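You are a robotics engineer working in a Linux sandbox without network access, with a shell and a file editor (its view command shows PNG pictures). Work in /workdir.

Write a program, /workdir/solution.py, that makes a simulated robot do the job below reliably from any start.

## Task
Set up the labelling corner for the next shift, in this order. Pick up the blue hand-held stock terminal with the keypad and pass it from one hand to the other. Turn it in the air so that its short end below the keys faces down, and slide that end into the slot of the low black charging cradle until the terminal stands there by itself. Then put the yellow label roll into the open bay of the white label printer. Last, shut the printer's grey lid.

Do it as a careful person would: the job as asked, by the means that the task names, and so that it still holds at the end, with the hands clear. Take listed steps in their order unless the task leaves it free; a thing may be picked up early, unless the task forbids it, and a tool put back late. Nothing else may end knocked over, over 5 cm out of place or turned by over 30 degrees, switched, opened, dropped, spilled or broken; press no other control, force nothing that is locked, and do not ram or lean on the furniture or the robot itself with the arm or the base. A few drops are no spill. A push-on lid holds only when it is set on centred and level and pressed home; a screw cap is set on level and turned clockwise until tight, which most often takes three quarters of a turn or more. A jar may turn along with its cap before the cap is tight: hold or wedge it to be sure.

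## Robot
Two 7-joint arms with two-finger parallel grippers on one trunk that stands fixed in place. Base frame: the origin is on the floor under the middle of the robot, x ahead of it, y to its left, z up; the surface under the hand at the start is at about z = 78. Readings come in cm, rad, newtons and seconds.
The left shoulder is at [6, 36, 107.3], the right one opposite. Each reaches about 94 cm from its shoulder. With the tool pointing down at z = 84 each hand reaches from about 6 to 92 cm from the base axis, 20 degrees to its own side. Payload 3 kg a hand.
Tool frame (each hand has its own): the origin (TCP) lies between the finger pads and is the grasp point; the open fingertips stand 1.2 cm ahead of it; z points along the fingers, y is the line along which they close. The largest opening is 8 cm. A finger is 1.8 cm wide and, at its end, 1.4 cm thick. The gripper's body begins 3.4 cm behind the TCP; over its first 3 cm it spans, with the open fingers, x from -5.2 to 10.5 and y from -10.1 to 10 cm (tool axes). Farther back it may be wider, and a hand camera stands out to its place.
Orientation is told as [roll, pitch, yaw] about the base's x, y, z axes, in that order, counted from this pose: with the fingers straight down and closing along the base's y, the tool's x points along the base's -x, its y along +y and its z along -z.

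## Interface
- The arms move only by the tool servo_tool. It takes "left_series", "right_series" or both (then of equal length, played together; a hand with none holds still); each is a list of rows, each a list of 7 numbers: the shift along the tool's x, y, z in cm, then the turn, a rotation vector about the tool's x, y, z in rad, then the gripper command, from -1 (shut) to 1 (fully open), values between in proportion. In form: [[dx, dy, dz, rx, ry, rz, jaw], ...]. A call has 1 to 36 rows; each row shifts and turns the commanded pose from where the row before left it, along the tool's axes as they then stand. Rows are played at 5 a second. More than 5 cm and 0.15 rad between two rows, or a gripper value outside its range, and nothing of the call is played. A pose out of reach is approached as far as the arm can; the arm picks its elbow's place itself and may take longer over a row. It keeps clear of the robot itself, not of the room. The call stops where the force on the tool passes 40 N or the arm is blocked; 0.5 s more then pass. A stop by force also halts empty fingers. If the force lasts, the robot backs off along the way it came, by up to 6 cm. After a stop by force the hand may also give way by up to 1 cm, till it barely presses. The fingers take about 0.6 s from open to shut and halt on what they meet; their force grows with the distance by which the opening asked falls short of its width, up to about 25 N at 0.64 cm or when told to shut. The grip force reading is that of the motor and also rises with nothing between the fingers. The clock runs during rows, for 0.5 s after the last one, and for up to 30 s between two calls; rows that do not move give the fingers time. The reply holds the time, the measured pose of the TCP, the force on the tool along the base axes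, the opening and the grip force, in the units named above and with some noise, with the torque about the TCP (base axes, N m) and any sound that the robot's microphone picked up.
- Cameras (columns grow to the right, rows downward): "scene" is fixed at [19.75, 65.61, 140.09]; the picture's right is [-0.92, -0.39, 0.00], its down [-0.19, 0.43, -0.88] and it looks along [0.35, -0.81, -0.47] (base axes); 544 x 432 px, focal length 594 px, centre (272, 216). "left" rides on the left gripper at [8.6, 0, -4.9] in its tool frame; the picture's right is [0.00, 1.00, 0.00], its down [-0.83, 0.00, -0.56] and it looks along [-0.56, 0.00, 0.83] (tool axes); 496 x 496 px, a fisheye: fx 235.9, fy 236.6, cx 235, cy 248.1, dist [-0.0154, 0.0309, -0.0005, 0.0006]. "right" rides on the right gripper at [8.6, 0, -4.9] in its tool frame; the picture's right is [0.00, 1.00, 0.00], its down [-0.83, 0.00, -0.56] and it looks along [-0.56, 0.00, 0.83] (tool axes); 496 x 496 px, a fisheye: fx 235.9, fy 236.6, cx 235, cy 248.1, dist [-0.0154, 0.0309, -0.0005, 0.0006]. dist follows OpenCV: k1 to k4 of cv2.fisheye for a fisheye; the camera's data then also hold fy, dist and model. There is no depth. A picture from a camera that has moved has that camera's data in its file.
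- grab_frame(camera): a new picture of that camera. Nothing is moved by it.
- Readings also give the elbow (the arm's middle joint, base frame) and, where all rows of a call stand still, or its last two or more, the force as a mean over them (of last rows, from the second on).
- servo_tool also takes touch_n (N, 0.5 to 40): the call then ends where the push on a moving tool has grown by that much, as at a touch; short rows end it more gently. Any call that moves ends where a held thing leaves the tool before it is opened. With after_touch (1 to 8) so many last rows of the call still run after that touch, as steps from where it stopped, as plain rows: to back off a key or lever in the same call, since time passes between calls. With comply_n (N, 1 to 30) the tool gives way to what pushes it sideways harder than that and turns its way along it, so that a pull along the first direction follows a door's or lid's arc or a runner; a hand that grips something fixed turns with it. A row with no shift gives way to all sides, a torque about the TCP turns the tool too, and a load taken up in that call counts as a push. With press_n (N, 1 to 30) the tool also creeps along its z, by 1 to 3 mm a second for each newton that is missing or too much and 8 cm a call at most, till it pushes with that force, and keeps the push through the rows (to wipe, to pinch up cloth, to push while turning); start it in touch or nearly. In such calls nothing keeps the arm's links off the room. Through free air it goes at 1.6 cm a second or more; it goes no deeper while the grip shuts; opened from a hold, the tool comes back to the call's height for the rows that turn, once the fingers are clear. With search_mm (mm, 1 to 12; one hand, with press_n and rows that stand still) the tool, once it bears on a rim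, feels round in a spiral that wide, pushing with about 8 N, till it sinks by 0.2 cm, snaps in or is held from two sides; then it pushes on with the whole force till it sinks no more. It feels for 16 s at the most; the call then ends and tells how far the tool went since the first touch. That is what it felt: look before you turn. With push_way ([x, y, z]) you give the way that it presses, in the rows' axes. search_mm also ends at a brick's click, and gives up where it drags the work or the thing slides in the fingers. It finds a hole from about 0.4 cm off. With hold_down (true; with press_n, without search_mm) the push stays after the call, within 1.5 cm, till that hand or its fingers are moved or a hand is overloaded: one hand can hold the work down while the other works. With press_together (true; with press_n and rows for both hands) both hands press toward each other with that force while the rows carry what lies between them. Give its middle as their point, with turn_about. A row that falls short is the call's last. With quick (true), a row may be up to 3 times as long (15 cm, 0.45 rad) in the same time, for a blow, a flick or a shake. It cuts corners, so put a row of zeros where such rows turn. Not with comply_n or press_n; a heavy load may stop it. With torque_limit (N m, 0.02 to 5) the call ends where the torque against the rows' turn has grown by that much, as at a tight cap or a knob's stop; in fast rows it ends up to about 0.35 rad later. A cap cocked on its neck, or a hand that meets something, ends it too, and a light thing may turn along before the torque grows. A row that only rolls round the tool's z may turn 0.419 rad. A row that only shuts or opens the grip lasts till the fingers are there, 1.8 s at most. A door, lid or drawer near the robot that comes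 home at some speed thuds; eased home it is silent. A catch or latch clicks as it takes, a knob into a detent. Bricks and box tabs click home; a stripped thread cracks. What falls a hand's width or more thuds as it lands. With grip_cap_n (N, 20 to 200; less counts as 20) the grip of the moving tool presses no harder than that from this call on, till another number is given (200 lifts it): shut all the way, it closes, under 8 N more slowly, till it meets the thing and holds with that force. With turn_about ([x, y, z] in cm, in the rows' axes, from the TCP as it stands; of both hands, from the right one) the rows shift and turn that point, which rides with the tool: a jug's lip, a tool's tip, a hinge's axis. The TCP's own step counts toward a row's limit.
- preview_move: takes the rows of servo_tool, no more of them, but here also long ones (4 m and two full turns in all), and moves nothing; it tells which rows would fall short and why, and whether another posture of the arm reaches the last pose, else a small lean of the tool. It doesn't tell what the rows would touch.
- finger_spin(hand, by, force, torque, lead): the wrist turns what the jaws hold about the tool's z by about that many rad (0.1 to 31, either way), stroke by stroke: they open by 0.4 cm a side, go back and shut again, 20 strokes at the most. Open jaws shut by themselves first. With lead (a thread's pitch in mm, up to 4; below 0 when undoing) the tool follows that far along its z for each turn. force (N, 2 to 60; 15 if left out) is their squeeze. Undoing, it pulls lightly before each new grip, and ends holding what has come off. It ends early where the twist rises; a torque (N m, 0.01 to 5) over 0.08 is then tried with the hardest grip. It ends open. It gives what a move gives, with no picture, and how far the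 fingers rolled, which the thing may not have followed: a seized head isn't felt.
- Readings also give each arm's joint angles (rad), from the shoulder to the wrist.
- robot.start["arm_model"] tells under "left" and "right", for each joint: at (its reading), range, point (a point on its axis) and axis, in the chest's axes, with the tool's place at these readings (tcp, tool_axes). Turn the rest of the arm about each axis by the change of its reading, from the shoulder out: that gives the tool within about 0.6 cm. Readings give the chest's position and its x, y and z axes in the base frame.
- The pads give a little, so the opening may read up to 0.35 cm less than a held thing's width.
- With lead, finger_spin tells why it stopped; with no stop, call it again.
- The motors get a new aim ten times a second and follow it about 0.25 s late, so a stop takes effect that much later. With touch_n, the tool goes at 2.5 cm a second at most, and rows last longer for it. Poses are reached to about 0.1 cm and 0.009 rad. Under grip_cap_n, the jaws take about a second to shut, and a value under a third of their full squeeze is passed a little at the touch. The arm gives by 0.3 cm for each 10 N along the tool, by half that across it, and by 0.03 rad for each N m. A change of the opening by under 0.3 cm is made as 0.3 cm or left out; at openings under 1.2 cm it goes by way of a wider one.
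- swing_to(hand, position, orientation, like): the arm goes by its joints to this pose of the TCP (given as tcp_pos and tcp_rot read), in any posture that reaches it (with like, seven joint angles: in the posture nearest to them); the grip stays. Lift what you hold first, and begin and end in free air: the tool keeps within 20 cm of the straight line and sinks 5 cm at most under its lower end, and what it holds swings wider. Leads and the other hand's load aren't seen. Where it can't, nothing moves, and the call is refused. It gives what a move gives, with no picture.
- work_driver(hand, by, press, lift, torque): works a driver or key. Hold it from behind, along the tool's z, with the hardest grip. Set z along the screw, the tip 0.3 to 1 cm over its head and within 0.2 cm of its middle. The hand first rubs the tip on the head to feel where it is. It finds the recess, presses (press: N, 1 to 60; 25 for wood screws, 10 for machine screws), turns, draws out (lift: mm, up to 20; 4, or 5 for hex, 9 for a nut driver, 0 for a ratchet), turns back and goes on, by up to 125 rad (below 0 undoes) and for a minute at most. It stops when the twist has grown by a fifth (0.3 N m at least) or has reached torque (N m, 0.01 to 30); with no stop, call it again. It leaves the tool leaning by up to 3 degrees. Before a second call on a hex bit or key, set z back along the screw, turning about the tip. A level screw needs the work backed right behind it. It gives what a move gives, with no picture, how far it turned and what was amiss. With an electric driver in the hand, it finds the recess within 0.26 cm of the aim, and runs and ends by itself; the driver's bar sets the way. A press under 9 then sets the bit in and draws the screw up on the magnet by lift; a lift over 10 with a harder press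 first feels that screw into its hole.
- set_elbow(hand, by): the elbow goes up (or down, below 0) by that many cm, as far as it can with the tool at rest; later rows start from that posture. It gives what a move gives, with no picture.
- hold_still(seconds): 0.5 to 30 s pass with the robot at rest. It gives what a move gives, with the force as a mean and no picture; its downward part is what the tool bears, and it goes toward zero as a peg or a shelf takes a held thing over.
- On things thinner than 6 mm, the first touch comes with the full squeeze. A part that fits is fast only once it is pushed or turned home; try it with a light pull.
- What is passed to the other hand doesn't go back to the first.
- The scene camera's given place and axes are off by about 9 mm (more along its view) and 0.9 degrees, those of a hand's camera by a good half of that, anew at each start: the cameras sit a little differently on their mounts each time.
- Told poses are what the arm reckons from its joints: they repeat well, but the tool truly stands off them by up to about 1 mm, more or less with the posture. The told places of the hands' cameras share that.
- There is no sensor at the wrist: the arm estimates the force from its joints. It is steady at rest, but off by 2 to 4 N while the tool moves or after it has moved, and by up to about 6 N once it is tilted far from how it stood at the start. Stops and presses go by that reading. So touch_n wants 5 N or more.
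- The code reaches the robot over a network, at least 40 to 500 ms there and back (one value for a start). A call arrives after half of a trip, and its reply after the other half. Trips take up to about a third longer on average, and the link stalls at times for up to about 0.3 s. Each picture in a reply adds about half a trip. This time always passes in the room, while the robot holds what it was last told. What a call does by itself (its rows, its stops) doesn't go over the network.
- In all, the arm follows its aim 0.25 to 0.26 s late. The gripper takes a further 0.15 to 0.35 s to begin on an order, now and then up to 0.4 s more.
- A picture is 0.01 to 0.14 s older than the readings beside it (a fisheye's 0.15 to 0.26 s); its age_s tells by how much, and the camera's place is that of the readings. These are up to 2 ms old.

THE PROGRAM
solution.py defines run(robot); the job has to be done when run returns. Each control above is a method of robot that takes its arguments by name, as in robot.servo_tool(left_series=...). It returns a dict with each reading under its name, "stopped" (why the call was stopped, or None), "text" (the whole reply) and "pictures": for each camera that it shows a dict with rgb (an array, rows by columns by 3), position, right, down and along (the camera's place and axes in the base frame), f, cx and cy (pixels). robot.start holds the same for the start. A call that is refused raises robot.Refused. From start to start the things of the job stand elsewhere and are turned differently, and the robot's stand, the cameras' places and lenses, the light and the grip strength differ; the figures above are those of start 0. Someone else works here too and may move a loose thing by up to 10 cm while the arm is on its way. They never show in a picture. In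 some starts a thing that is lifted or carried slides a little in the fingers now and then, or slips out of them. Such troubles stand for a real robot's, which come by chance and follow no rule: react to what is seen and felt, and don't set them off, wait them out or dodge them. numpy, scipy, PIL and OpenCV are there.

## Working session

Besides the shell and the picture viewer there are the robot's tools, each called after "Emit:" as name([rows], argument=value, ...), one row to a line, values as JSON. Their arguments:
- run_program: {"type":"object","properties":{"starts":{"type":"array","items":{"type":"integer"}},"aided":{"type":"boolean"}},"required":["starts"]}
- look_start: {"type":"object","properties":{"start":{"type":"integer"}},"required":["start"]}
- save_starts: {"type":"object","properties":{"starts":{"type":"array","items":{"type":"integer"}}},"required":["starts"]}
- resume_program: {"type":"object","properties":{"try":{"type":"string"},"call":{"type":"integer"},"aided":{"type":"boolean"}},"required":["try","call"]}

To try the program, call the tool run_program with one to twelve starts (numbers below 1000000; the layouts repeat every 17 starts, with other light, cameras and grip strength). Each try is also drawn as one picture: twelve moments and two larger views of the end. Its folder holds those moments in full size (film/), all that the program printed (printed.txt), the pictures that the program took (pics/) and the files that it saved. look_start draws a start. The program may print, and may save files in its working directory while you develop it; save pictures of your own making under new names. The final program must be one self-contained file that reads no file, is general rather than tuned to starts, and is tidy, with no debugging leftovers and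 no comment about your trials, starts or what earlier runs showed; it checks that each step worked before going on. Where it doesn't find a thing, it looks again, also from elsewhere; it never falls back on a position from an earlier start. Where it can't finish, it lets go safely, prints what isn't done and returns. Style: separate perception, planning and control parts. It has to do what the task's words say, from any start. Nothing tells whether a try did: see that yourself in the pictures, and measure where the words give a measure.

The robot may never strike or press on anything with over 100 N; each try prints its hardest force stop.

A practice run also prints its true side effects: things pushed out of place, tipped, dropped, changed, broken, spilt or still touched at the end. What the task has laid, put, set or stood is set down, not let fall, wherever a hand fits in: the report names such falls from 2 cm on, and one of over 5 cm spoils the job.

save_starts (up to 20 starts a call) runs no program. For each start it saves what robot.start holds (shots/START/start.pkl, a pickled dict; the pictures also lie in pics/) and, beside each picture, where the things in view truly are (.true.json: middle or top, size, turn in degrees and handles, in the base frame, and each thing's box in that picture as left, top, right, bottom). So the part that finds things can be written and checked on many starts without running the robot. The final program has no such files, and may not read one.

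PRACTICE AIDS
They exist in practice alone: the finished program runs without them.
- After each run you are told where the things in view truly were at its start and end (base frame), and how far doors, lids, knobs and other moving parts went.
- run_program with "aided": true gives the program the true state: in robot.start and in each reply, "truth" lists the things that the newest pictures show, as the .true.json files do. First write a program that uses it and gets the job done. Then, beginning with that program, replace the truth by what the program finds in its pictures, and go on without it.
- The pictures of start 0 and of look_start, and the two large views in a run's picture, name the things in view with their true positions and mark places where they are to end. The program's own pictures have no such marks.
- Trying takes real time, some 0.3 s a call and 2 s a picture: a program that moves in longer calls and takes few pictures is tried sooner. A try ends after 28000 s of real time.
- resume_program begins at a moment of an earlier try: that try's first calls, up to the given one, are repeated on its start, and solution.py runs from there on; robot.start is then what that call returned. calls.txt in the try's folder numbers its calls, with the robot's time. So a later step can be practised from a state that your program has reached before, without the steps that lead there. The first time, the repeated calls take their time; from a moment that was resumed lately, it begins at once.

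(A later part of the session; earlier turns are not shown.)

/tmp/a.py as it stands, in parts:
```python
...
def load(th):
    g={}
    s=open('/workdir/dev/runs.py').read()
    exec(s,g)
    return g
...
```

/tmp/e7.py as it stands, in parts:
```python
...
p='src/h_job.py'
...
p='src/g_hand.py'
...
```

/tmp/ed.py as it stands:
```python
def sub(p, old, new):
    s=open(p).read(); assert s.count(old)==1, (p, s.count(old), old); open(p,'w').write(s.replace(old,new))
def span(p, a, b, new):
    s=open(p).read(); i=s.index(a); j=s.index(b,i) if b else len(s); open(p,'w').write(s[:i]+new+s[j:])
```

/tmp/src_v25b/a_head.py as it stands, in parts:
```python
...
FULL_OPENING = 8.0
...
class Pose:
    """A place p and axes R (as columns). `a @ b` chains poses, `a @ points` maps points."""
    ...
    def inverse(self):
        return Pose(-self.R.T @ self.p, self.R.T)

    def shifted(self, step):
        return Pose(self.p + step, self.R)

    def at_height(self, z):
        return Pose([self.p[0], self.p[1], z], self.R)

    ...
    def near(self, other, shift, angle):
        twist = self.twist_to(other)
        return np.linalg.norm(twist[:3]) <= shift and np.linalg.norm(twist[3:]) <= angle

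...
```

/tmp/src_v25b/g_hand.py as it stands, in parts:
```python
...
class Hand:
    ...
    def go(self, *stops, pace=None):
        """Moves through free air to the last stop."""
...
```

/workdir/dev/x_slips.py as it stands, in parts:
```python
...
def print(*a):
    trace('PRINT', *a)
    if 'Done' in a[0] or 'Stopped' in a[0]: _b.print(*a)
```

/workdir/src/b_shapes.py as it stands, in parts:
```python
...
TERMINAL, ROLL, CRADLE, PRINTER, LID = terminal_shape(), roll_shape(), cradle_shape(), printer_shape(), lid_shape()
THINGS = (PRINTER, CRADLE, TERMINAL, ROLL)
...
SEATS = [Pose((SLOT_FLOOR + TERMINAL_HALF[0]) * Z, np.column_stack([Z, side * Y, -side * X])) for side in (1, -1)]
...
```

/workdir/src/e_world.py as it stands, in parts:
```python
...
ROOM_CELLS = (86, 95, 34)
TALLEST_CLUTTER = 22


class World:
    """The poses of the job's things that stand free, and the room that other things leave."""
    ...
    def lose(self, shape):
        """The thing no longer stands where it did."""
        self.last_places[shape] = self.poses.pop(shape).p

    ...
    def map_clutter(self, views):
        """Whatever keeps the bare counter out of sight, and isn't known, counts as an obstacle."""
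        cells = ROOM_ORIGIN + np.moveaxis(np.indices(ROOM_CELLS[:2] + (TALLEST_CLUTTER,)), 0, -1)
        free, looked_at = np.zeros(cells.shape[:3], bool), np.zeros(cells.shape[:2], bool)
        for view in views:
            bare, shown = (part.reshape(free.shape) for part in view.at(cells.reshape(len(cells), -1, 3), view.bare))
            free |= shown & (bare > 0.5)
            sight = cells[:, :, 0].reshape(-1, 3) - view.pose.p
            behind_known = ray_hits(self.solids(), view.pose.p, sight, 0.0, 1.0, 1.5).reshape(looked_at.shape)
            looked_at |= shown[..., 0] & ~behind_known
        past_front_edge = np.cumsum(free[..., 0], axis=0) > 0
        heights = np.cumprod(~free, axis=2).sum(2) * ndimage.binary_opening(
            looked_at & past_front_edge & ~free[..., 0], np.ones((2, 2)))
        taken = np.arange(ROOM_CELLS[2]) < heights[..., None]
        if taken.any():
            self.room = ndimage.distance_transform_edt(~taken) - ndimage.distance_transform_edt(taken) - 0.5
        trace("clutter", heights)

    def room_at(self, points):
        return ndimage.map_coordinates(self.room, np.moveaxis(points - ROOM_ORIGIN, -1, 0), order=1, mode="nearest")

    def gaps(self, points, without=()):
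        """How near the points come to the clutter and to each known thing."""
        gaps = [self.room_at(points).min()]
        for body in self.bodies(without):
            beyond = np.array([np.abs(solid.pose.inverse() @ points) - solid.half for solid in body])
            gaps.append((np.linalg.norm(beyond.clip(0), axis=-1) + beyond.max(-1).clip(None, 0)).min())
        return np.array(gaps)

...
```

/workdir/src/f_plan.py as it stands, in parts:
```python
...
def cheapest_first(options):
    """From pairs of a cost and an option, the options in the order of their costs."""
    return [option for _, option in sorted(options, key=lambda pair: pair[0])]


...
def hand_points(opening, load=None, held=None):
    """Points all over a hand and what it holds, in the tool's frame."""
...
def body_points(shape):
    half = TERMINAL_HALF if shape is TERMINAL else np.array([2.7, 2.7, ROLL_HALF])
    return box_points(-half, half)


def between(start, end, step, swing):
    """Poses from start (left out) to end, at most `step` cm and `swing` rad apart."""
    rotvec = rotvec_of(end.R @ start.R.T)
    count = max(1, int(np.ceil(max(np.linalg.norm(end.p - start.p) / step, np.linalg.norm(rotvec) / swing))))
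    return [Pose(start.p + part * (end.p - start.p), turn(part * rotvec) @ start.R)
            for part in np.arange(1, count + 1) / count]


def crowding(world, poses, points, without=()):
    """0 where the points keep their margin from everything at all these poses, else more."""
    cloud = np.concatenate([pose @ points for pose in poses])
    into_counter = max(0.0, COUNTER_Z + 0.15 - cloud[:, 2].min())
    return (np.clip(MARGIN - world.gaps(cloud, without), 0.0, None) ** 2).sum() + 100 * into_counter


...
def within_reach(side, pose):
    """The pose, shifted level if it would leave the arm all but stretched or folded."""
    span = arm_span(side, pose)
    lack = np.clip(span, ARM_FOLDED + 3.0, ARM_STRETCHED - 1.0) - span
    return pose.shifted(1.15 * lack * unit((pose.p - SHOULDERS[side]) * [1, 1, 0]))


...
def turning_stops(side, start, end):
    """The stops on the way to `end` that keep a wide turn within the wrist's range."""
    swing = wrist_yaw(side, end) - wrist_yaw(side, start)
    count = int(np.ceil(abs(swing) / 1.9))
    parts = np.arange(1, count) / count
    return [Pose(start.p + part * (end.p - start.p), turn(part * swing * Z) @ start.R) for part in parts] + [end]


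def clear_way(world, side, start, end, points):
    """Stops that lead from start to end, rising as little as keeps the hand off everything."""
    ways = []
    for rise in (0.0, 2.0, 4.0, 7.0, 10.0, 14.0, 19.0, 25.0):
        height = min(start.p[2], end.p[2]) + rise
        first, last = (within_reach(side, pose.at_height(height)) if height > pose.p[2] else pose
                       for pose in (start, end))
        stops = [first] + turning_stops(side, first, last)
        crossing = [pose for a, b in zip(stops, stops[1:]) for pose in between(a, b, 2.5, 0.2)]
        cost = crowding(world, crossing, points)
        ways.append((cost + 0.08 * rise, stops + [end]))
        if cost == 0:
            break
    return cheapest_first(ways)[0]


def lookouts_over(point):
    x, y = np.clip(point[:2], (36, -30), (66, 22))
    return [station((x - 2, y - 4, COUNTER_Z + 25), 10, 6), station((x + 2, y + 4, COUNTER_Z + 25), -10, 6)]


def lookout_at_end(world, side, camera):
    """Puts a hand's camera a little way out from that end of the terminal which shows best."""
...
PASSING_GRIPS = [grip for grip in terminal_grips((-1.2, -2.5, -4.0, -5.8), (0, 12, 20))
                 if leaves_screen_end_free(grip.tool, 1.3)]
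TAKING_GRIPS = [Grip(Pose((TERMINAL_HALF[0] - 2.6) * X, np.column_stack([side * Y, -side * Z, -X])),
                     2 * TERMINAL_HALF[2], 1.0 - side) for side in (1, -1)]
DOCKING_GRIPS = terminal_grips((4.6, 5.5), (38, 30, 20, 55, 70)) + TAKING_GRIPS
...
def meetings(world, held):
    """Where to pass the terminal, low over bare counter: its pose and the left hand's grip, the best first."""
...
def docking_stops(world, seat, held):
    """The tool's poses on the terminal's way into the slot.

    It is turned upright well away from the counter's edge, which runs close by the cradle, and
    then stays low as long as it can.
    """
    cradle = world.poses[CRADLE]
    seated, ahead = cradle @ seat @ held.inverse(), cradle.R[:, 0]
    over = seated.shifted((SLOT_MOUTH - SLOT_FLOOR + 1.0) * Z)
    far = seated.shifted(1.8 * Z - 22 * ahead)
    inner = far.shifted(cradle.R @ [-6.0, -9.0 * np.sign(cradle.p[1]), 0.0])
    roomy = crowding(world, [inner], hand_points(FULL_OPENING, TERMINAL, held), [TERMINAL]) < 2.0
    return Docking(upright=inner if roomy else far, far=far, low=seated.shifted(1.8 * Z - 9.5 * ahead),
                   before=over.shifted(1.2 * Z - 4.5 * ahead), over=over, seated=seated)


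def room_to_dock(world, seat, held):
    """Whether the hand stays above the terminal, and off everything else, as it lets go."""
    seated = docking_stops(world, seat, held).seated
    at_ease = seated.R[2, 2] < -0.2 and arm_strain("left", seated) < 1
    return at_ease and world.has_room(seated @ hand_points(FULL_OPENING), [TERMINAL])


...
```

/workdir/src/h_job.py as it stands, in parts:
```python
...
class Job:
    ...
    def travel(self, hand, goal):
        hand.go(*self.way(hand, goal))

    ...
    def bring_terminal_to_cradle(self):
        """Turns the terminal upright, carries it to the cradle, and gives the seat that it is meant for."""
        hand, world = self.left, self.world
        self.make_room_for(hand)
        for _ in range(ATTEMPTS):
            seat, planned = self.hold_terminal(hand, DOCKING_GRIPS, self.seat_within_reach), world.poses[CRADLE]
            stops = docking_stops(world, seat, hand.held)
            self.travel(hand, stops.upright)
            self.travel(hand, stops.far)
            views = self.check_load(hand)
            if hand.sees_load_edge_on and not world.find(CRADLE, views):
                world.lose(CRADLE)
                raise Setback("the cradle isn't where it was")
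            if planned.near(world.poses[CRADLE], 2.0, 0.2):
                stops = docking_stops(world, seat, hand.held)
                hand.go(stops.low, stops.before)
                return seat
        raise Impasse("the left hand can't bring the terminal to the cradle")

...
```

```bash
cd /workdir && cat > /tmp/roomy2.py <<'E'
exec(open('/workdir/dev/runs.py').read())
W=pickle.load(open('/tmp/worlds.pkl','rb'))
for k in range(17):
    w=World(); names={s.name:s for s in THINGS}
    w.poses={names[n]:Pose(*p) for n,p in W[k][0].items()}; w.room=W[k][1]
    w.lose(TERMINAL); out=[]
    for g in (DOCKING_GRIPS[0],DOCKING_GRIPS[2],TAKING_GRIPS[0]):
        held=g.tool.inverse(); st=docking_stops(w,SEATS[0],held); pts=hand_points(g.width,TERMINAL,held)
        inner=st.far.shifted([-6,-9,0])
        cloud=np.concatenate([p@pts for p in [inner]+between(inner,st.far,2,1)])
        r=w.room_at(cloud); out.append(f"{w.gaps(cloud).round(1)} at {cloud[r.argmin()].round(0)} far {w.gaps(st.far@pts)[0]:.1f}")
    print(k,out[0],'|',out[2])
E
python /tmp/roomy2.py | cut -c1-260
```

```text
0 [ 5.5  4.1 15.9 17.5 22.1] at [52. 25. 98.] far 5.5 | [ 3.2  4.1 15.9 20.1 15.2] at [55. 25. 98.] far 3.2
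1 [ 5.6  4.2 15.9 27.8 22.1] at [52. 25. 98.] far 5.6 | [ 3.3  4.2 15.9 33.6 15.2] at [55. 26. 98.] far 3.3
2 [ 5.   4.2 15.9 13.8 22. ] at [52. 25. 98.] far 5.0 | [ 3.1  4.2 15.9 19.4 15.2] at [55. 25. 98.] far 3.1
3 [ 5.7  4.1 15.9 11.3 22. ] at [52. 25. 98.] far 5.7 | [ 3.3  4.1 15.9 14.4 15.2] at [55. 25. 98.] far 3.3
4 [ 5.7  4.1 15.9 28.  22. ] at [ 24.  12. 104.] far 6.0 | [ 3.4  4.1 15.9 34.4 15.1] at [55. 25. 98.] far 3.4
5 [ 5.3  4.2 15.9  5.9 22. ] at [52. 25. 98.] far 5.3 | [ 3.   4.2 15.9 13.6 15.2] at [55. 26. 98.] far 3.0
6 [ 5.2  4.2 15.9 11.  22.1] at [52. 25. 98.] far 5.2 | [ 3.1  4.2 15.9 17.5 15.2] at [55. 26. 98.] far 3.1
7 [ 5.4  4.2 15.9  9.8 22.1] at [55. 25. 96.] far 5.4 | [ 5.1  4.2 15.9 11.1 15.2] at [55. 25. 98.] far 5.1
8 [ 4.3  4.1 15.9 20.9 22.1] at [48. 20. 96.] far 4.3 | [ 4.7  4.1 15.9 25.9 15.2] at [50. 20. 98.] far 4.7
9 [ 1.4  4.1 15.9 13.1 22. ] at [47. 25. 94.] far 1.4 | [ 1.2  4.1 15.9 15.4 15.2] at [56. 25. 98.] far 1.2
10 [ 0.1  4.1 15.9 20.5 22.1] at [48. 25. 94.] far 0.1 | [ 1.   4.1 15.9 25.6 15.2] at [51. 25. 98.] far 1.0
11 [ 5.   4.2 15.9  4.2 22.1] at [52. 25. 98.] far 5.0 | [ 3.1  4.2 15.9 10.8 15.2] at [55. 25. 98.] far 3.1
12 [ 2.5  4.1 15.9 23.  22.1] at [47. 25. 94.] far 2.5 | [ 3.4  4.1 15.9 28.3 15.2] at [55. 25. 98.] far 3.4
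13 [-2.4  4.1 15.9 29.9 22.1] at [56. 30. 97.] far -2.4 | [-2.6  4.1 15.9 32.1 15.2] at [57. 30. 98.] far -2.6
14 [ 5.2  4.2 15.9 28.6 22.1] at [52. 25. 98.] far 5.2 | [ 3.   4.2 15.9 30.2 15.2] at [55. 26. 98.] far 3.0
15 [ 4.1  4.2 15.9 24.9 22.1] at [53. 30. 93.] far 4.1 | [ 1.1  4.2 15.9 25.6 15.2] at [60. 29. 98.] far 1.1
16 [ 3.9  4.1 15.9 21.1 22. ] at [47. 25. 94.] far 3.9 | [ 3.2  4.1 15.9 23.2 15.2] at [55. 25. 98.] far 3.2
```

```bash
cd /workdir && python - <<'E'
import sys; sys.path.insert(0,'/tmp')
from ed import sub, span
sub('src/f_plan.py','''    roomy = crowding(world, [inner], hand_points(FULL_OPENING, TERMINAL, held), [TERMINAL]) < 2.0
''','''    roomy = crowding(world, between(far, inner, 6.0, 1.0), hand_points(FULL_OPENING, TERMINAL, held), [TERMINAL]) < 4.0
''')
sub('src/h_job.py','''            self.travel(hand, stops.far)
''','''            hand.go(stops.far)
''')
E
./build.sh dev; cat > /tmp/roomy.py <<'E'
exec(open('/workdir/dev/runs.py').read())
W=pickle.load(open('/tmp/worlds.pkl','rb'))
for k in range(17):
    w=World(); names={s.name:s for s in THINGS}
    w.poses={names[n]:Pose(*p) for n,p in W[k][0].items()}; w.room=W[k][1]
    w.lose(TERMINAL); res=[]
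    for g in DOCKING_GRIPS:
        held=g.tool.inverse()
        for s in SEATS:
            if room_to_dock(w,s,held):
                st=docking_stops(w,s,held); res.append(not st.upright.near(st.far,1,1))
    out=[]
    for g,start in ((TAKING_GRIPS[0],None),(DOCKING_GRIPS[0],(42,4)),(DOCKING_GRIPS[2],(42,4)),(DOCKING_GRIPS[0],(61,15)),(DOCKING_GRIPS[2],(61,15))):
        held=g.tool.inverse(); off=w.poses[CRADLE].p-[75,15,78]
        if start is None:
            t,g=meetings(w,PASSING_GRIPS[0].tool.inverse())[0]; held=g.tool.inverse(); s0=t@g.tool
        else: s0=(Pose([*start,79.2]+off)@g.tool).shifted(4.5*Z)
        st=docking_stops(w,SEATS[0],held); pts=hand_points(g.width,TERMINAL,held)
        way=clear_way(w,'left',s0,st.upright,pts)
        path=[p for a,b in zip([s0]+way,way) for p in between(a,b,1,.05)]
        feet=[(p@held@body_points(TERMINAL))[:,2].min()-78 for p in path]
        out.append('%d z%.0f foot %.1f-%.1f'%(not st.upright.near(st.far,1,1),max(p.p[2] for p in way),min(feet),max(feet)))
    print(k,'inner %.2f'%np.mean(res),' | '.join(out))
E
python /tmp/roomy.py
```

```text
1958 solution.py
0 inner 0.81 1 z94 foot 2.3-6.6 | 1 z94 foot 0.9-4.4 | 1 z94 foot 0.9-4.4 | 1 z103 foot 3.5-23.4 | 1 z103 foot 3.5-23.4
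1 inner 0.81 1 z94 foot 2.4-6.6 | 1 z94 foot 1.0-4.4 | 1 z94 foot 1.0-4.4 | 1 z103 foot 3.5-23.4 | 1 z103 foot 3.5-23.4
2 inner 0.77 1 z94 foot 2.4-6.6 | 1 z94 foot 1.0-4.5 | 1 z94 foot 1.0-4.5 | 1 z103 foot 3.5-23.5 | 1 z103 foot 3.5-23.5
3 inner 0.80 1 z94 foot 2.3-6.6 | 1 z94 foot 1.0-4.4 | 1 z94 foot 1.0-4.4 | 1 z103 foot 3.5-23.4 | 1 z103 foot 3.5-23.4
4 inner 0.81 1 z94 foot 2.3-6.6 | 1 z94 foot 0.9-4.4 | 1 z98 foot 3.5-18.4 | 1 z98 foot 3.5-18.4 | 1 z98 foot 3.5-18.4
5 inner 0.79 1 z94 foot 2.3-6.6 | 1 z94 foot 0.9-4.4 | 1 z94 foot 0.9-4.4 | 1 z94 foot 3.5-14.4 | 1 z94 foot 3.0-11.4
6 inner 0.76 1 z94 foot 2.4-6.6 | 1 z94 foot 1.0-4.5 | 1 z94 foot 1.0-4.5 | 1 z103 foot 3.5-23.5 | 1 z103 foot 3.5-23.5
7 inner 0.80 1 z94 foot 2.4-6.6 | 1 z94 foot 1.0-4.4 | 1 z94 foot 1.0-4.4 | 1 z103 foot 3.5-23.4 | 1 z103 foot 3.5-23.4
8 inner 0.80 1 z94 foot 2.9-8.6 | 1 z94 foot 0.9-4.4 | 1 z94 foot 0.9-4.4 | 1 z98 foot 3.5-18.4 | 1 z94 foot 3.5-14.4
9 inner 0.59 1 z94 foot 2.4-6.6 | 1 z94 foot 1.0-4.5 | 0 z98 foot 3.5-18.5 | 1 z103 foot 3.5-23.5 | 0 z103 foot 3.5-23.5
10 inner 0.61 1 z95 foot 2.4-6.6 | 1 z94 foot 1.1-4.5 | 1 z94 foot 1.1-4.5 | 1 z103 foot 3.6-23.5 | 1 z103 foot 3.6-23.5
11 inner 0.77 1 z94 foot 2.3-6.6 | 1 z94 foot 3.5-14.4 | 1 z94 foot 3.5-14.4 | 1 z103 foot 3.5-23.4 | 1 z103 foot 3.5-23.4
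12 inner 0.71 1 z94 foot 2.3-6.6 | 1 z94 foot 1.0-4.4 | 0 z98 foot 3.5-18.4 | 1 z103 foot 3.5-23.4 | 0 z103 foot 3.5-23.4
13 inner 0.51 1 z94 foot 2.4-6.6 | 1 z94 foot 1.0-4.4 | 1 z94 foot 1.0-4.4 | 1 z103 foot 3.5-23.4 | 1 z103 foot 3.5-23.4
14 inner 0.79 1 z94 foot 2.3-6.6 | 1 z94 foot 1.0-4.4 | 1 z94 foot 1.0-4.4 | 1 z103 foot 3.5-23.4 | 1 z103 foot 3.5-23.4
15 inner 0.75 1 z94 foot 2.4-6.6 | 1 z94 foot 1.0-4.5 | 1 z94 foot 1.0-4.5 | 1 z103 foot 3.5-23.5 | 1 z103 foot 3.5-23.5
16 inner 0.80 1 z94 foot 2.4-6.6 | 1 z94 foot 1.0-4.5 | 1 z94 foot 1.0-4.5 | 1 z103 foot 3.6-23.5 | 1 z103 foot 3.6-23.5
```

```bash
cd /workdir && cat dev/runs.py; python - <<'E'
import glob,cv2,numpy as np
fs=sorted(glob.glob('runs/02[358]_*/clutter.npy'))[:18]
t=[]
for f in fs:
    h=np.load(f); im=cv2.applyColorMap((h*11).astype(np.uint8),cv2.COLORMAP_JET); im[h==0]=255
    im=cv2.resize(im[::-1,::-1],None,fx=2.3,fy=2.3,interpolation=0); cv2.putText(im,f.split('/')[1][4:],(60,190),0,0.5,(0,0,0),1); t.append(cv2.copyMakeBorder(im,1,1,1,1,0))
cv2.imwrite('/tmp/cl.png',np.vstack([np.hstack(t[i:i+6]) for i in range(0,18,6)]))
E
```

```text
exec(open('/workdir/dev/data.py').read())
VERB=[False]
def _fmt(x):
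    if isinstance(x, Pose):
        e = Rotation.from_matrix(x.R).as_euler('xyz', degrees=True) if x.R[2, 2] > 0.2 or abs(x.R[2, 0]) > 0.95 else Rotation.from_matrix(x.R @ TOOL_DOWN).as_euler('xyz', degrees=True)
        return '<%.2f %.2f %.2f|%.1f %.1f %.1f>' % (*x.p, *e)
    if isinstance(x, (float, np.floating)): return '%.2f' % x
    if isinstance(x, tuple): return '(' + ' '.join(map(_fmt, x)) + ')'
    if isinstance(x, np.ndarray) and x.size > 100: return '[..]'
    return str(x)
def P(*a): print(*map(_fmt,a))
def trace(*a):
    if VERB[0]: P(*a)
def load_calls(run, calibrate=True):
    """views by call number (as in trace), and a calibrated World"""
    log=pickle.load(open(f'/workdir/runs/{run}/calls.pkl','rb'))
    st=log[0][2]; M={c:Mount(st['pictures'][c],tcp(st,c)) for c in HANDS}
    V={}; n=0; last=st
    for name,kw,r in log[1:]:
        if isinstance(r,str): continue
        n+=1
        if name=='grab_frame':
            c=kw['camera']
            if c=='scene': continue
            pic=r['pictures'][c]; v=View(pic,M[c],tcp(last,c),last[c+'_grip_width']); v.cam=c; v.rgb=pic['rgb']; v.st=last; v.n=n
            v.truth={t['name']:t for t in (r.get('truth') or [])}
            V[n]=v
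        elif 'left_tcp_pos' in r: last=r
    w=World(); ov=list(V.values())[:7]
    if calibrate:
        for c in HANDS: seat_camera([v for v in ov if v.cam==c])
        w.take_stock(ov)
    return V,w
```

View /tmp/cl.png

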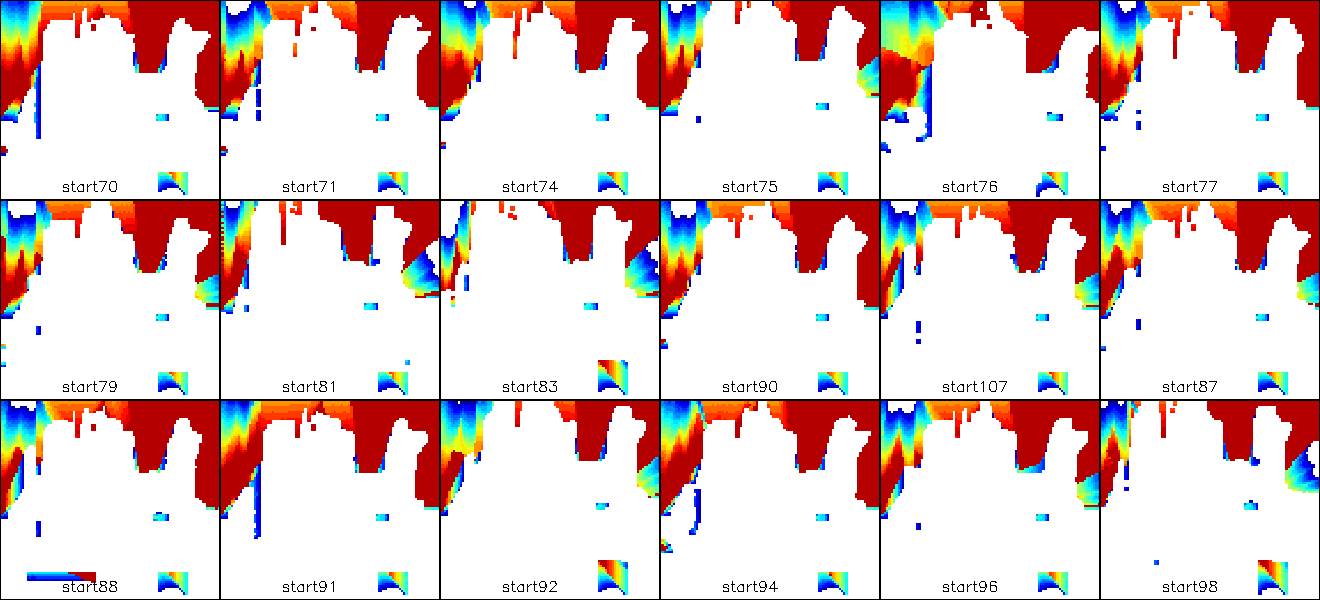

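```bash
cd /workdir && python - <<'E'
import sys; sys.path.insert(0,'/tmp')
from ed import sub, span
sub('src/e_world.py','''TALLEST_CLUTTER = 22
''','''TALLEST_CLUTTER = 22
# The cradle stands at the counter's left end, this far from the edge.
CRADLE_TO_EDGE = 8.0
''')
sub('src/e_world.py','''        """Whatever keeps the bare counter out of sight, and isn't known, counts as an obstacle."""
''','''        """Whatever keeps the bare counter out of sight, and isn't known, counts as an obstacle.

        The drop beyond the counter's end counts as a low kerb, so that things are kept off it.
        """
''')
sub('src/e_world.py','''        taken = np.arange(ROOM_CELLS[2]) < heights[..., None]
        if taken.any():
            self.room = ndimage.distance_transform_edt(~taken) - ndimage.distance_transform_edt(taken) - 0.5
''','''        heights[cells[:, :, 0, 1] >= min(self.poses[CRADLE].p[1] + CRADLE_TO_EDGE, cells[0, -1, 0, 1])] = 2
        taken = np.arange(ROOM_CELLS[2]) < heights[..., None]
        self.room = ndimage.distance_transform_edt(~taken) - ndimage.distance_transform_edt(taken) - 0.5
''')
span('src/f_plan.py','def clear_way(','def lookouts_over(','''def clear_way(world, side, start, end, points):
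    """Stops that lead from start to end, rising as little as keeps the hand off everything.

    On a way towards the robot, the hand may first draw straight back from between things.
    """
    nearer = start.p[0] - end.p[0]
    ways = []
    for rise, back in product((0.0, 2.0, 4.0, 7.0, 10.0, 14.0, 19.0, 25.0), (0.0, nearer) if nearer > 8 else (0.0,)):
        height = min(start.p[2], end.p[2]) + rise
        first, last = (within_reach(side, pose.at_height(height)) if height > pose.p[2] else pose
                       for pose in (start, end))
        stops = [first, within_reach(side, first.shifted(-back * X))] if back else [first]
        stops += turning_stops(side, stops[-1], last)
        crossing = [pose for a, b in zip(stops, stops[1:]) for pose in between(a, b, 2.5, 0.2)]
        cost = crowding(world, crossing, points)
        ways.append((cost + 0.08 * rise + 0.01 * back, stops + [end]))
        if cost == 0:
            break
    return cheapest_first(ways)[0]


''')
sub('src/f_plan.py','''    It is turned upright well away from the counter's edge, which runs close by the cradle, and
    then stays low as long as it can.
''','''    It is turned upright well away from the counter's end, and then stays low as long as it can.
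''')
sub('src/f_plan.py','''    inner = far.shifted(cradle.R @ [-6.0, -9.0 * np.sign(cradle.p[1]), 0.0])
    roomy = crowding(world, between(far, inner, 6.0, 1.0), hand_points(FULL_OPENING, TERMINAL, held), [TERMINAL]) < 4.0
''','''    inner = far.shifted(-6 * ahead - 9 * Y)
    roomy = crowding(world, between(far, inner, 4.0, 1.0), hand_points(FULL_OPENING, TERMINAL, held), [TERMINAL]) < 2.0
''')
E
./build.sh dev; cp /tmp/worlds.pkl /tmp/worlds_old.pkl; python - <<'E'
import pickle,numpy as np
from scipy import ndimage
W=pickle.load(open('/tmp/worlds_old.pkl','rb'))
out={} if isinstance(W,dict) else [None]*len(W)
for k in range(17):
    poses,room=W[k][:2]; h=(room<0).sum(2); y=-55+np.arange(95)
    h[:,y>=poses['cradle'][0][1]+8]=2
    taken=np.arange(34)<h[...,None]
    out[k]=(poses,ndimage.distance_transform_edt(~taken)-ndimage.distance_transform_edt(taken)-0.5)
pickle.dump(out,open('/tmp/worlds.pkl','wb'))
E
python /tmp/roomy.py
```

```text
1967 solution.py
0 inner 1.00 1 z94 foot 2.3-6.6 | 1 z94 foot 0.9-4.4 | 1 z94 foot 0.9-4.4 | 1 z94 foot 3.5-14.4 | 1 z94 foot 2.3-8.4
1 inner 1.00 1 z94 foot 2.4-6.6 | 1 z94 foot 1.0-4.4 | 1 z94 foot 1.0-4.4 | 1 z98 foot 3.5-18.4 | 1 z94 foot 3.5-14.4
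2 inner 0.97 1 z94 foot 2.4-6.6 | 1 z94 foot 1.0-4.5 | 1 z94 foot 1.0-4.5 | 1 z94 foot 3.5-14.5 | 1 z98 foot 3.5-18.5
3 inner 1.00 1 z94 foot 2.3-6.6 | 1 z94 foot 1.0-4.4 | 1 z94 foot 1.0-4.4 | 1 z98 foot 3.5-18.4 | 1 z94 foot 3.0-11.4
4 inner 0.97 1 z94 foot 2.3-6.6 | 1 z94 foot 0.9-4.4 | 1 z94 foot 0.9-4.4 | 1 z94 foot 2.3-8.4 | 1 z98 foot 3.5-18.4
5 inner 1.00 1 z94 foot 2.3-6.6 | 1 z94 foot 0.9-4.4 | 1 z94 foot 0.9-4.4 | 1 z94 foot 3.0-11.4 | 1 z94 foot 2.3-8.4
6 inner 1.00 1 z94 foot 2.4-6.6 | 1 z94 foot 1.0-4.5 | 1 z94 foot 1.0-4.5 | 1 z94 foot 3.5-14.5 | 1 z94 foot 2.4-8.5
7 inner 1.00 1 z94 foot 2.4-6.6 | 1 z94 foot 1.0-4.4 | 1 z94 foot 1.0-4.4 | 1 z94 foot 3.0-11.4 | 1 z94 foot 3.0-11.4
8 inner 1.00 1 z94 foot 2.3-6.6 | 1 z94 foot 0.9-4.4 | 1 z94 foot 0.9-4.4 | 1 z98 foot 3.5-18.4 | 1 z94 foot 3.0-11.4
9 inner 0.90 1 z94 foot 2.4-6.6 | 1 z94 foot 1.0-4.5 | 0 z94 foot 1.0-4.5 | 1 z98 foot 3.5-18.5 | 0 z94 foot 3.1-11.5
10 inner 1.00 1 z95 foot 2.4-6.6 | 1 z94 foot 1.1-4.5 | 1 z94 foot 1.1-4.5 | 1 z98 foot 3.6-18.5 | 1 z94 foot 3.1-11.5
11 inner 1.00 1 z94 foot 2.3-6.6 | 1 z94 foot 3.5-14.4 | 1 z94 foot 3.5-14.4 | 1 z103 foot 3.5-23.4 | 1 z94 foot 3.5-14.4
12 inner 0.90 1 z94 foot 2.3-6.6 | 1 z94 foot 1.0-4.4 | 0 z94 foot 1.0-4.4 | 1 z98 foot 3.5-18.4 | 0 z98 foot 3.5-18.4
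13 inner 1.00 1 z94 foot 2.4-6.6 | 1 z94 foot 1.0-4.4 | 1 z94 foot 1.0-4.4 | 1 z98 foot 3.5-18.4 | 1 z98 foot 3.5-18.4
14 inner 1.00 1 z94 foot 2.3-6.6 | 1 z94 foot 1.0-4.4 | 1 z94 foot 1.0-4.4 | 1 z103 foot 3.5-23.4 | 1 z98 foot 3.5-18.4
15 inner 1.00 1 z94 foot 2.4-6.6 | 1 z94 foot 1.0-4.5 | 1 z94 foot 1.0-4.5 | 1 z98 foot 3.5-18.5 | 1 z94 foot 3.5-14.5
16 inner 1.00 1 z94 foot 2.4-6.6 | 1 z94 foot 1.0-4.5 | 1 z94 foot 1.0-4.5 | 1 z98 foot 3.6-18.5 | 1 z94 foot 3.1-11.5
```

```bash
cd /workdir; ls; wc -l src/*; cat build.sh; diff -r src /tmp/src_v25b | head -200
```

```text
build.sh
dev
pics
runs
shots
solution.py
src
start0
summ.py
  130 src/a_head.py
  171 src/b_shapes.py
  282 src/c_fit.py
  189 src/d_find.py
  198 src/e_world.py
  331 src/f_plan.py
  152 src/g_hand.py
  469 src/h_job.py
 1922 total
#!/bin/bash
# build.sh dev [extra] | final
cd /workdir
if [ "$1" = final ]; then cat src/[a-z]_*.py | grep -v '^ *trace(' > solution.py
else cat src/[a-z]_*.py $2 dev/shim.py > solution.py; fi
python -c "import solution" && wc -l solution.py
diff -r src/b_shapes.py /tmp/src_v25b/b_shapes.py
119,120c119,120
<     shape.bulk([-LID_LENGTH, -5.9, -0.25], [-0.8, 5.9, 0.25])
<     return shape
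---
>     shape.box([-LID_LENGTH, -5.9, -0.25], [-0.8, 5.9, 0.25], 0.2, outline=0)
>     return shape.finished()
diff -r src/e_world.py /tmp/src_v25b/e_world.py
8,9d7
< # The cradle stands at the counter's left end, this far from the edge.
< CRADLE_TO_EDGE = 8.0
115,118c113
<         """Whatever keeps the bare counter out of sight, and isn't known, counts as an obstacle.
< 
<         The drop beyond the counter's end counts as a low kerb, so that things are kept off it.
<         """
---
>         """Whatever keeps the bare counter out of sight, and isn't known, counts as an obstacle."""
130d124
<         heights[cells[:, :, 0, 1] >= min(self.poses[CRADLE].p[1] + CRADLE_TO_EDGE, cells[0, -1, 0, 1])] = 2
132c126,127
<         self.room = ndimage.distance_transform_edt(~taken) - ndimage.distance_transform_edt(taken) - 0.5
---
>         if taken.any():
>             self.room = ndimage.distance_transform_edt(~taken) - ndimage.distance_transform_edt(taken) - 0.5
187,196c182,187
<     def lid_looks_shut(self, view):
<         """Whether the dark lid hides the bay, which is otherwise as pale as the printer's front."""
<         def brightness(x0, x1):
<             spots = np.insert(block(x0, x1, -5.5, 5.5), 2, HINGE[2], axis=1)
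<             values, shown = view.at(self.poses[PRINTER] @ spots[None])
<             return values[shown, GREY]
< 
<         bay, front = brightness(-4.5, 4.0), brightness(-10.5, -7.0)
<         trace("lid", np.percentile(bay, 80) / np.median(front))
<         return len(bay) > 0 and len(front) > 0 and np.percentile(bay, 80) < 0.65 * np.median(front)
---
>     def lid_looks_shut(self, views):
>         printer = self.poses[PRINTER]
>         shut, raised = (Guess(LID, lid_pose(printer, angle), views, Z, SEATED, placed(PRINTER, printer))
>                         .fitted((0.4, 0.3)).support() for angle in (0.0, LID_OPEN))
>         trace("lid", shut, raised)
>         return shut > raised
diff -r src/f_plan.py /tmp/src_v25b/f_plan.py
26c26
< Docking = namedtuple("Docking", "upright far low before over seated")
---
> Docking = namedtuple("Docking", "far low before over seated")
115,119c115
<     """Stops that lead from start to end, rising as little as keeps the hand off everything.
< 
<     On a way towards the robot, the hand may first draw straight back from between things.
<     """
<     nearer = start.p[0] - end.p[0]
---
>     """Stops that lead from start to end, rising as little as keeps the hand off everything."""
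121c117
<     for rise, back in product((0.0, 2.0, 4.0, 7.0, 10.0, 14.0, 19.0, 25.0), (0.0, nearer) if nearer > 8 else (0.0,)):
---
>     for rise in (0.0, 2.0, 4.0, 7.0, 10.0, 14.0, 19.0, 25.0):
125,126c121
<         stops = [first, within_reach(side, first.shifted(-back * X))] if back else [first]
<         stops += turning_stops(side, stops[-1], last)
---
>         stops = [first] + turning_stops(side, first, last)
129c124
<         ways.append((cost + 0.08 * rise + 0.01 * back, stops + [end]))
---
>         ways.append((cost + 0.08 * rise, stops + [end]))
261,264c256
<     """The tool's poses on the terminal's way into the slot.
< 
<     It is turned upright well away from the counter's end, and then stays low as long as it can.
<     """
---
>     """The tool's poses on the upright terminal's way into the slot; it stays low as long as it can."""
268,271c260
<     far = seated.shifted(1.8 * Z - 22 * ahead)
<     inner = far.shifted(-6 * ahead - 9 * Y)
<     roomy = crowding(world, between(far, inner, 4.0, 1.0), hand_points(FULL_OPENING, TERMINAL, held), [TERMINAL]) < 2.0
<     return Docking(upright=inner if roomy else far, far=far, low=seated.shifted(1.8 * Z - 9.5 * ahead),
---
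>     return Docking(far=seated.shifted(1.8 * Z - 22 * ahead), low=seated.shifted(1.8 * Z - 9.5 * ahead),
diff -r src/h_job.py /tmp/src_v25b/h_job.py
246c246
<                     *turning_stops("left", self.left.pose, stops.upright), *stops[1:]):
---
>                     *turning_stops("left", self.left.pose, stops.far), *stops[1:]):
256,258c256
<             stops = docking_stops(world, seat, hand.held)
<             self.travel(hand, stops.upright)
<             hand.go(stops.far)
---
>             self.travel(hand, docking_stops(world, seat, hand.held).far)
404c402
<         if not (self.world.lid_looks_shut(view) and self.latched):
---
>         if not (self.world.lid_looks_shut([view]) and self.latched):
```

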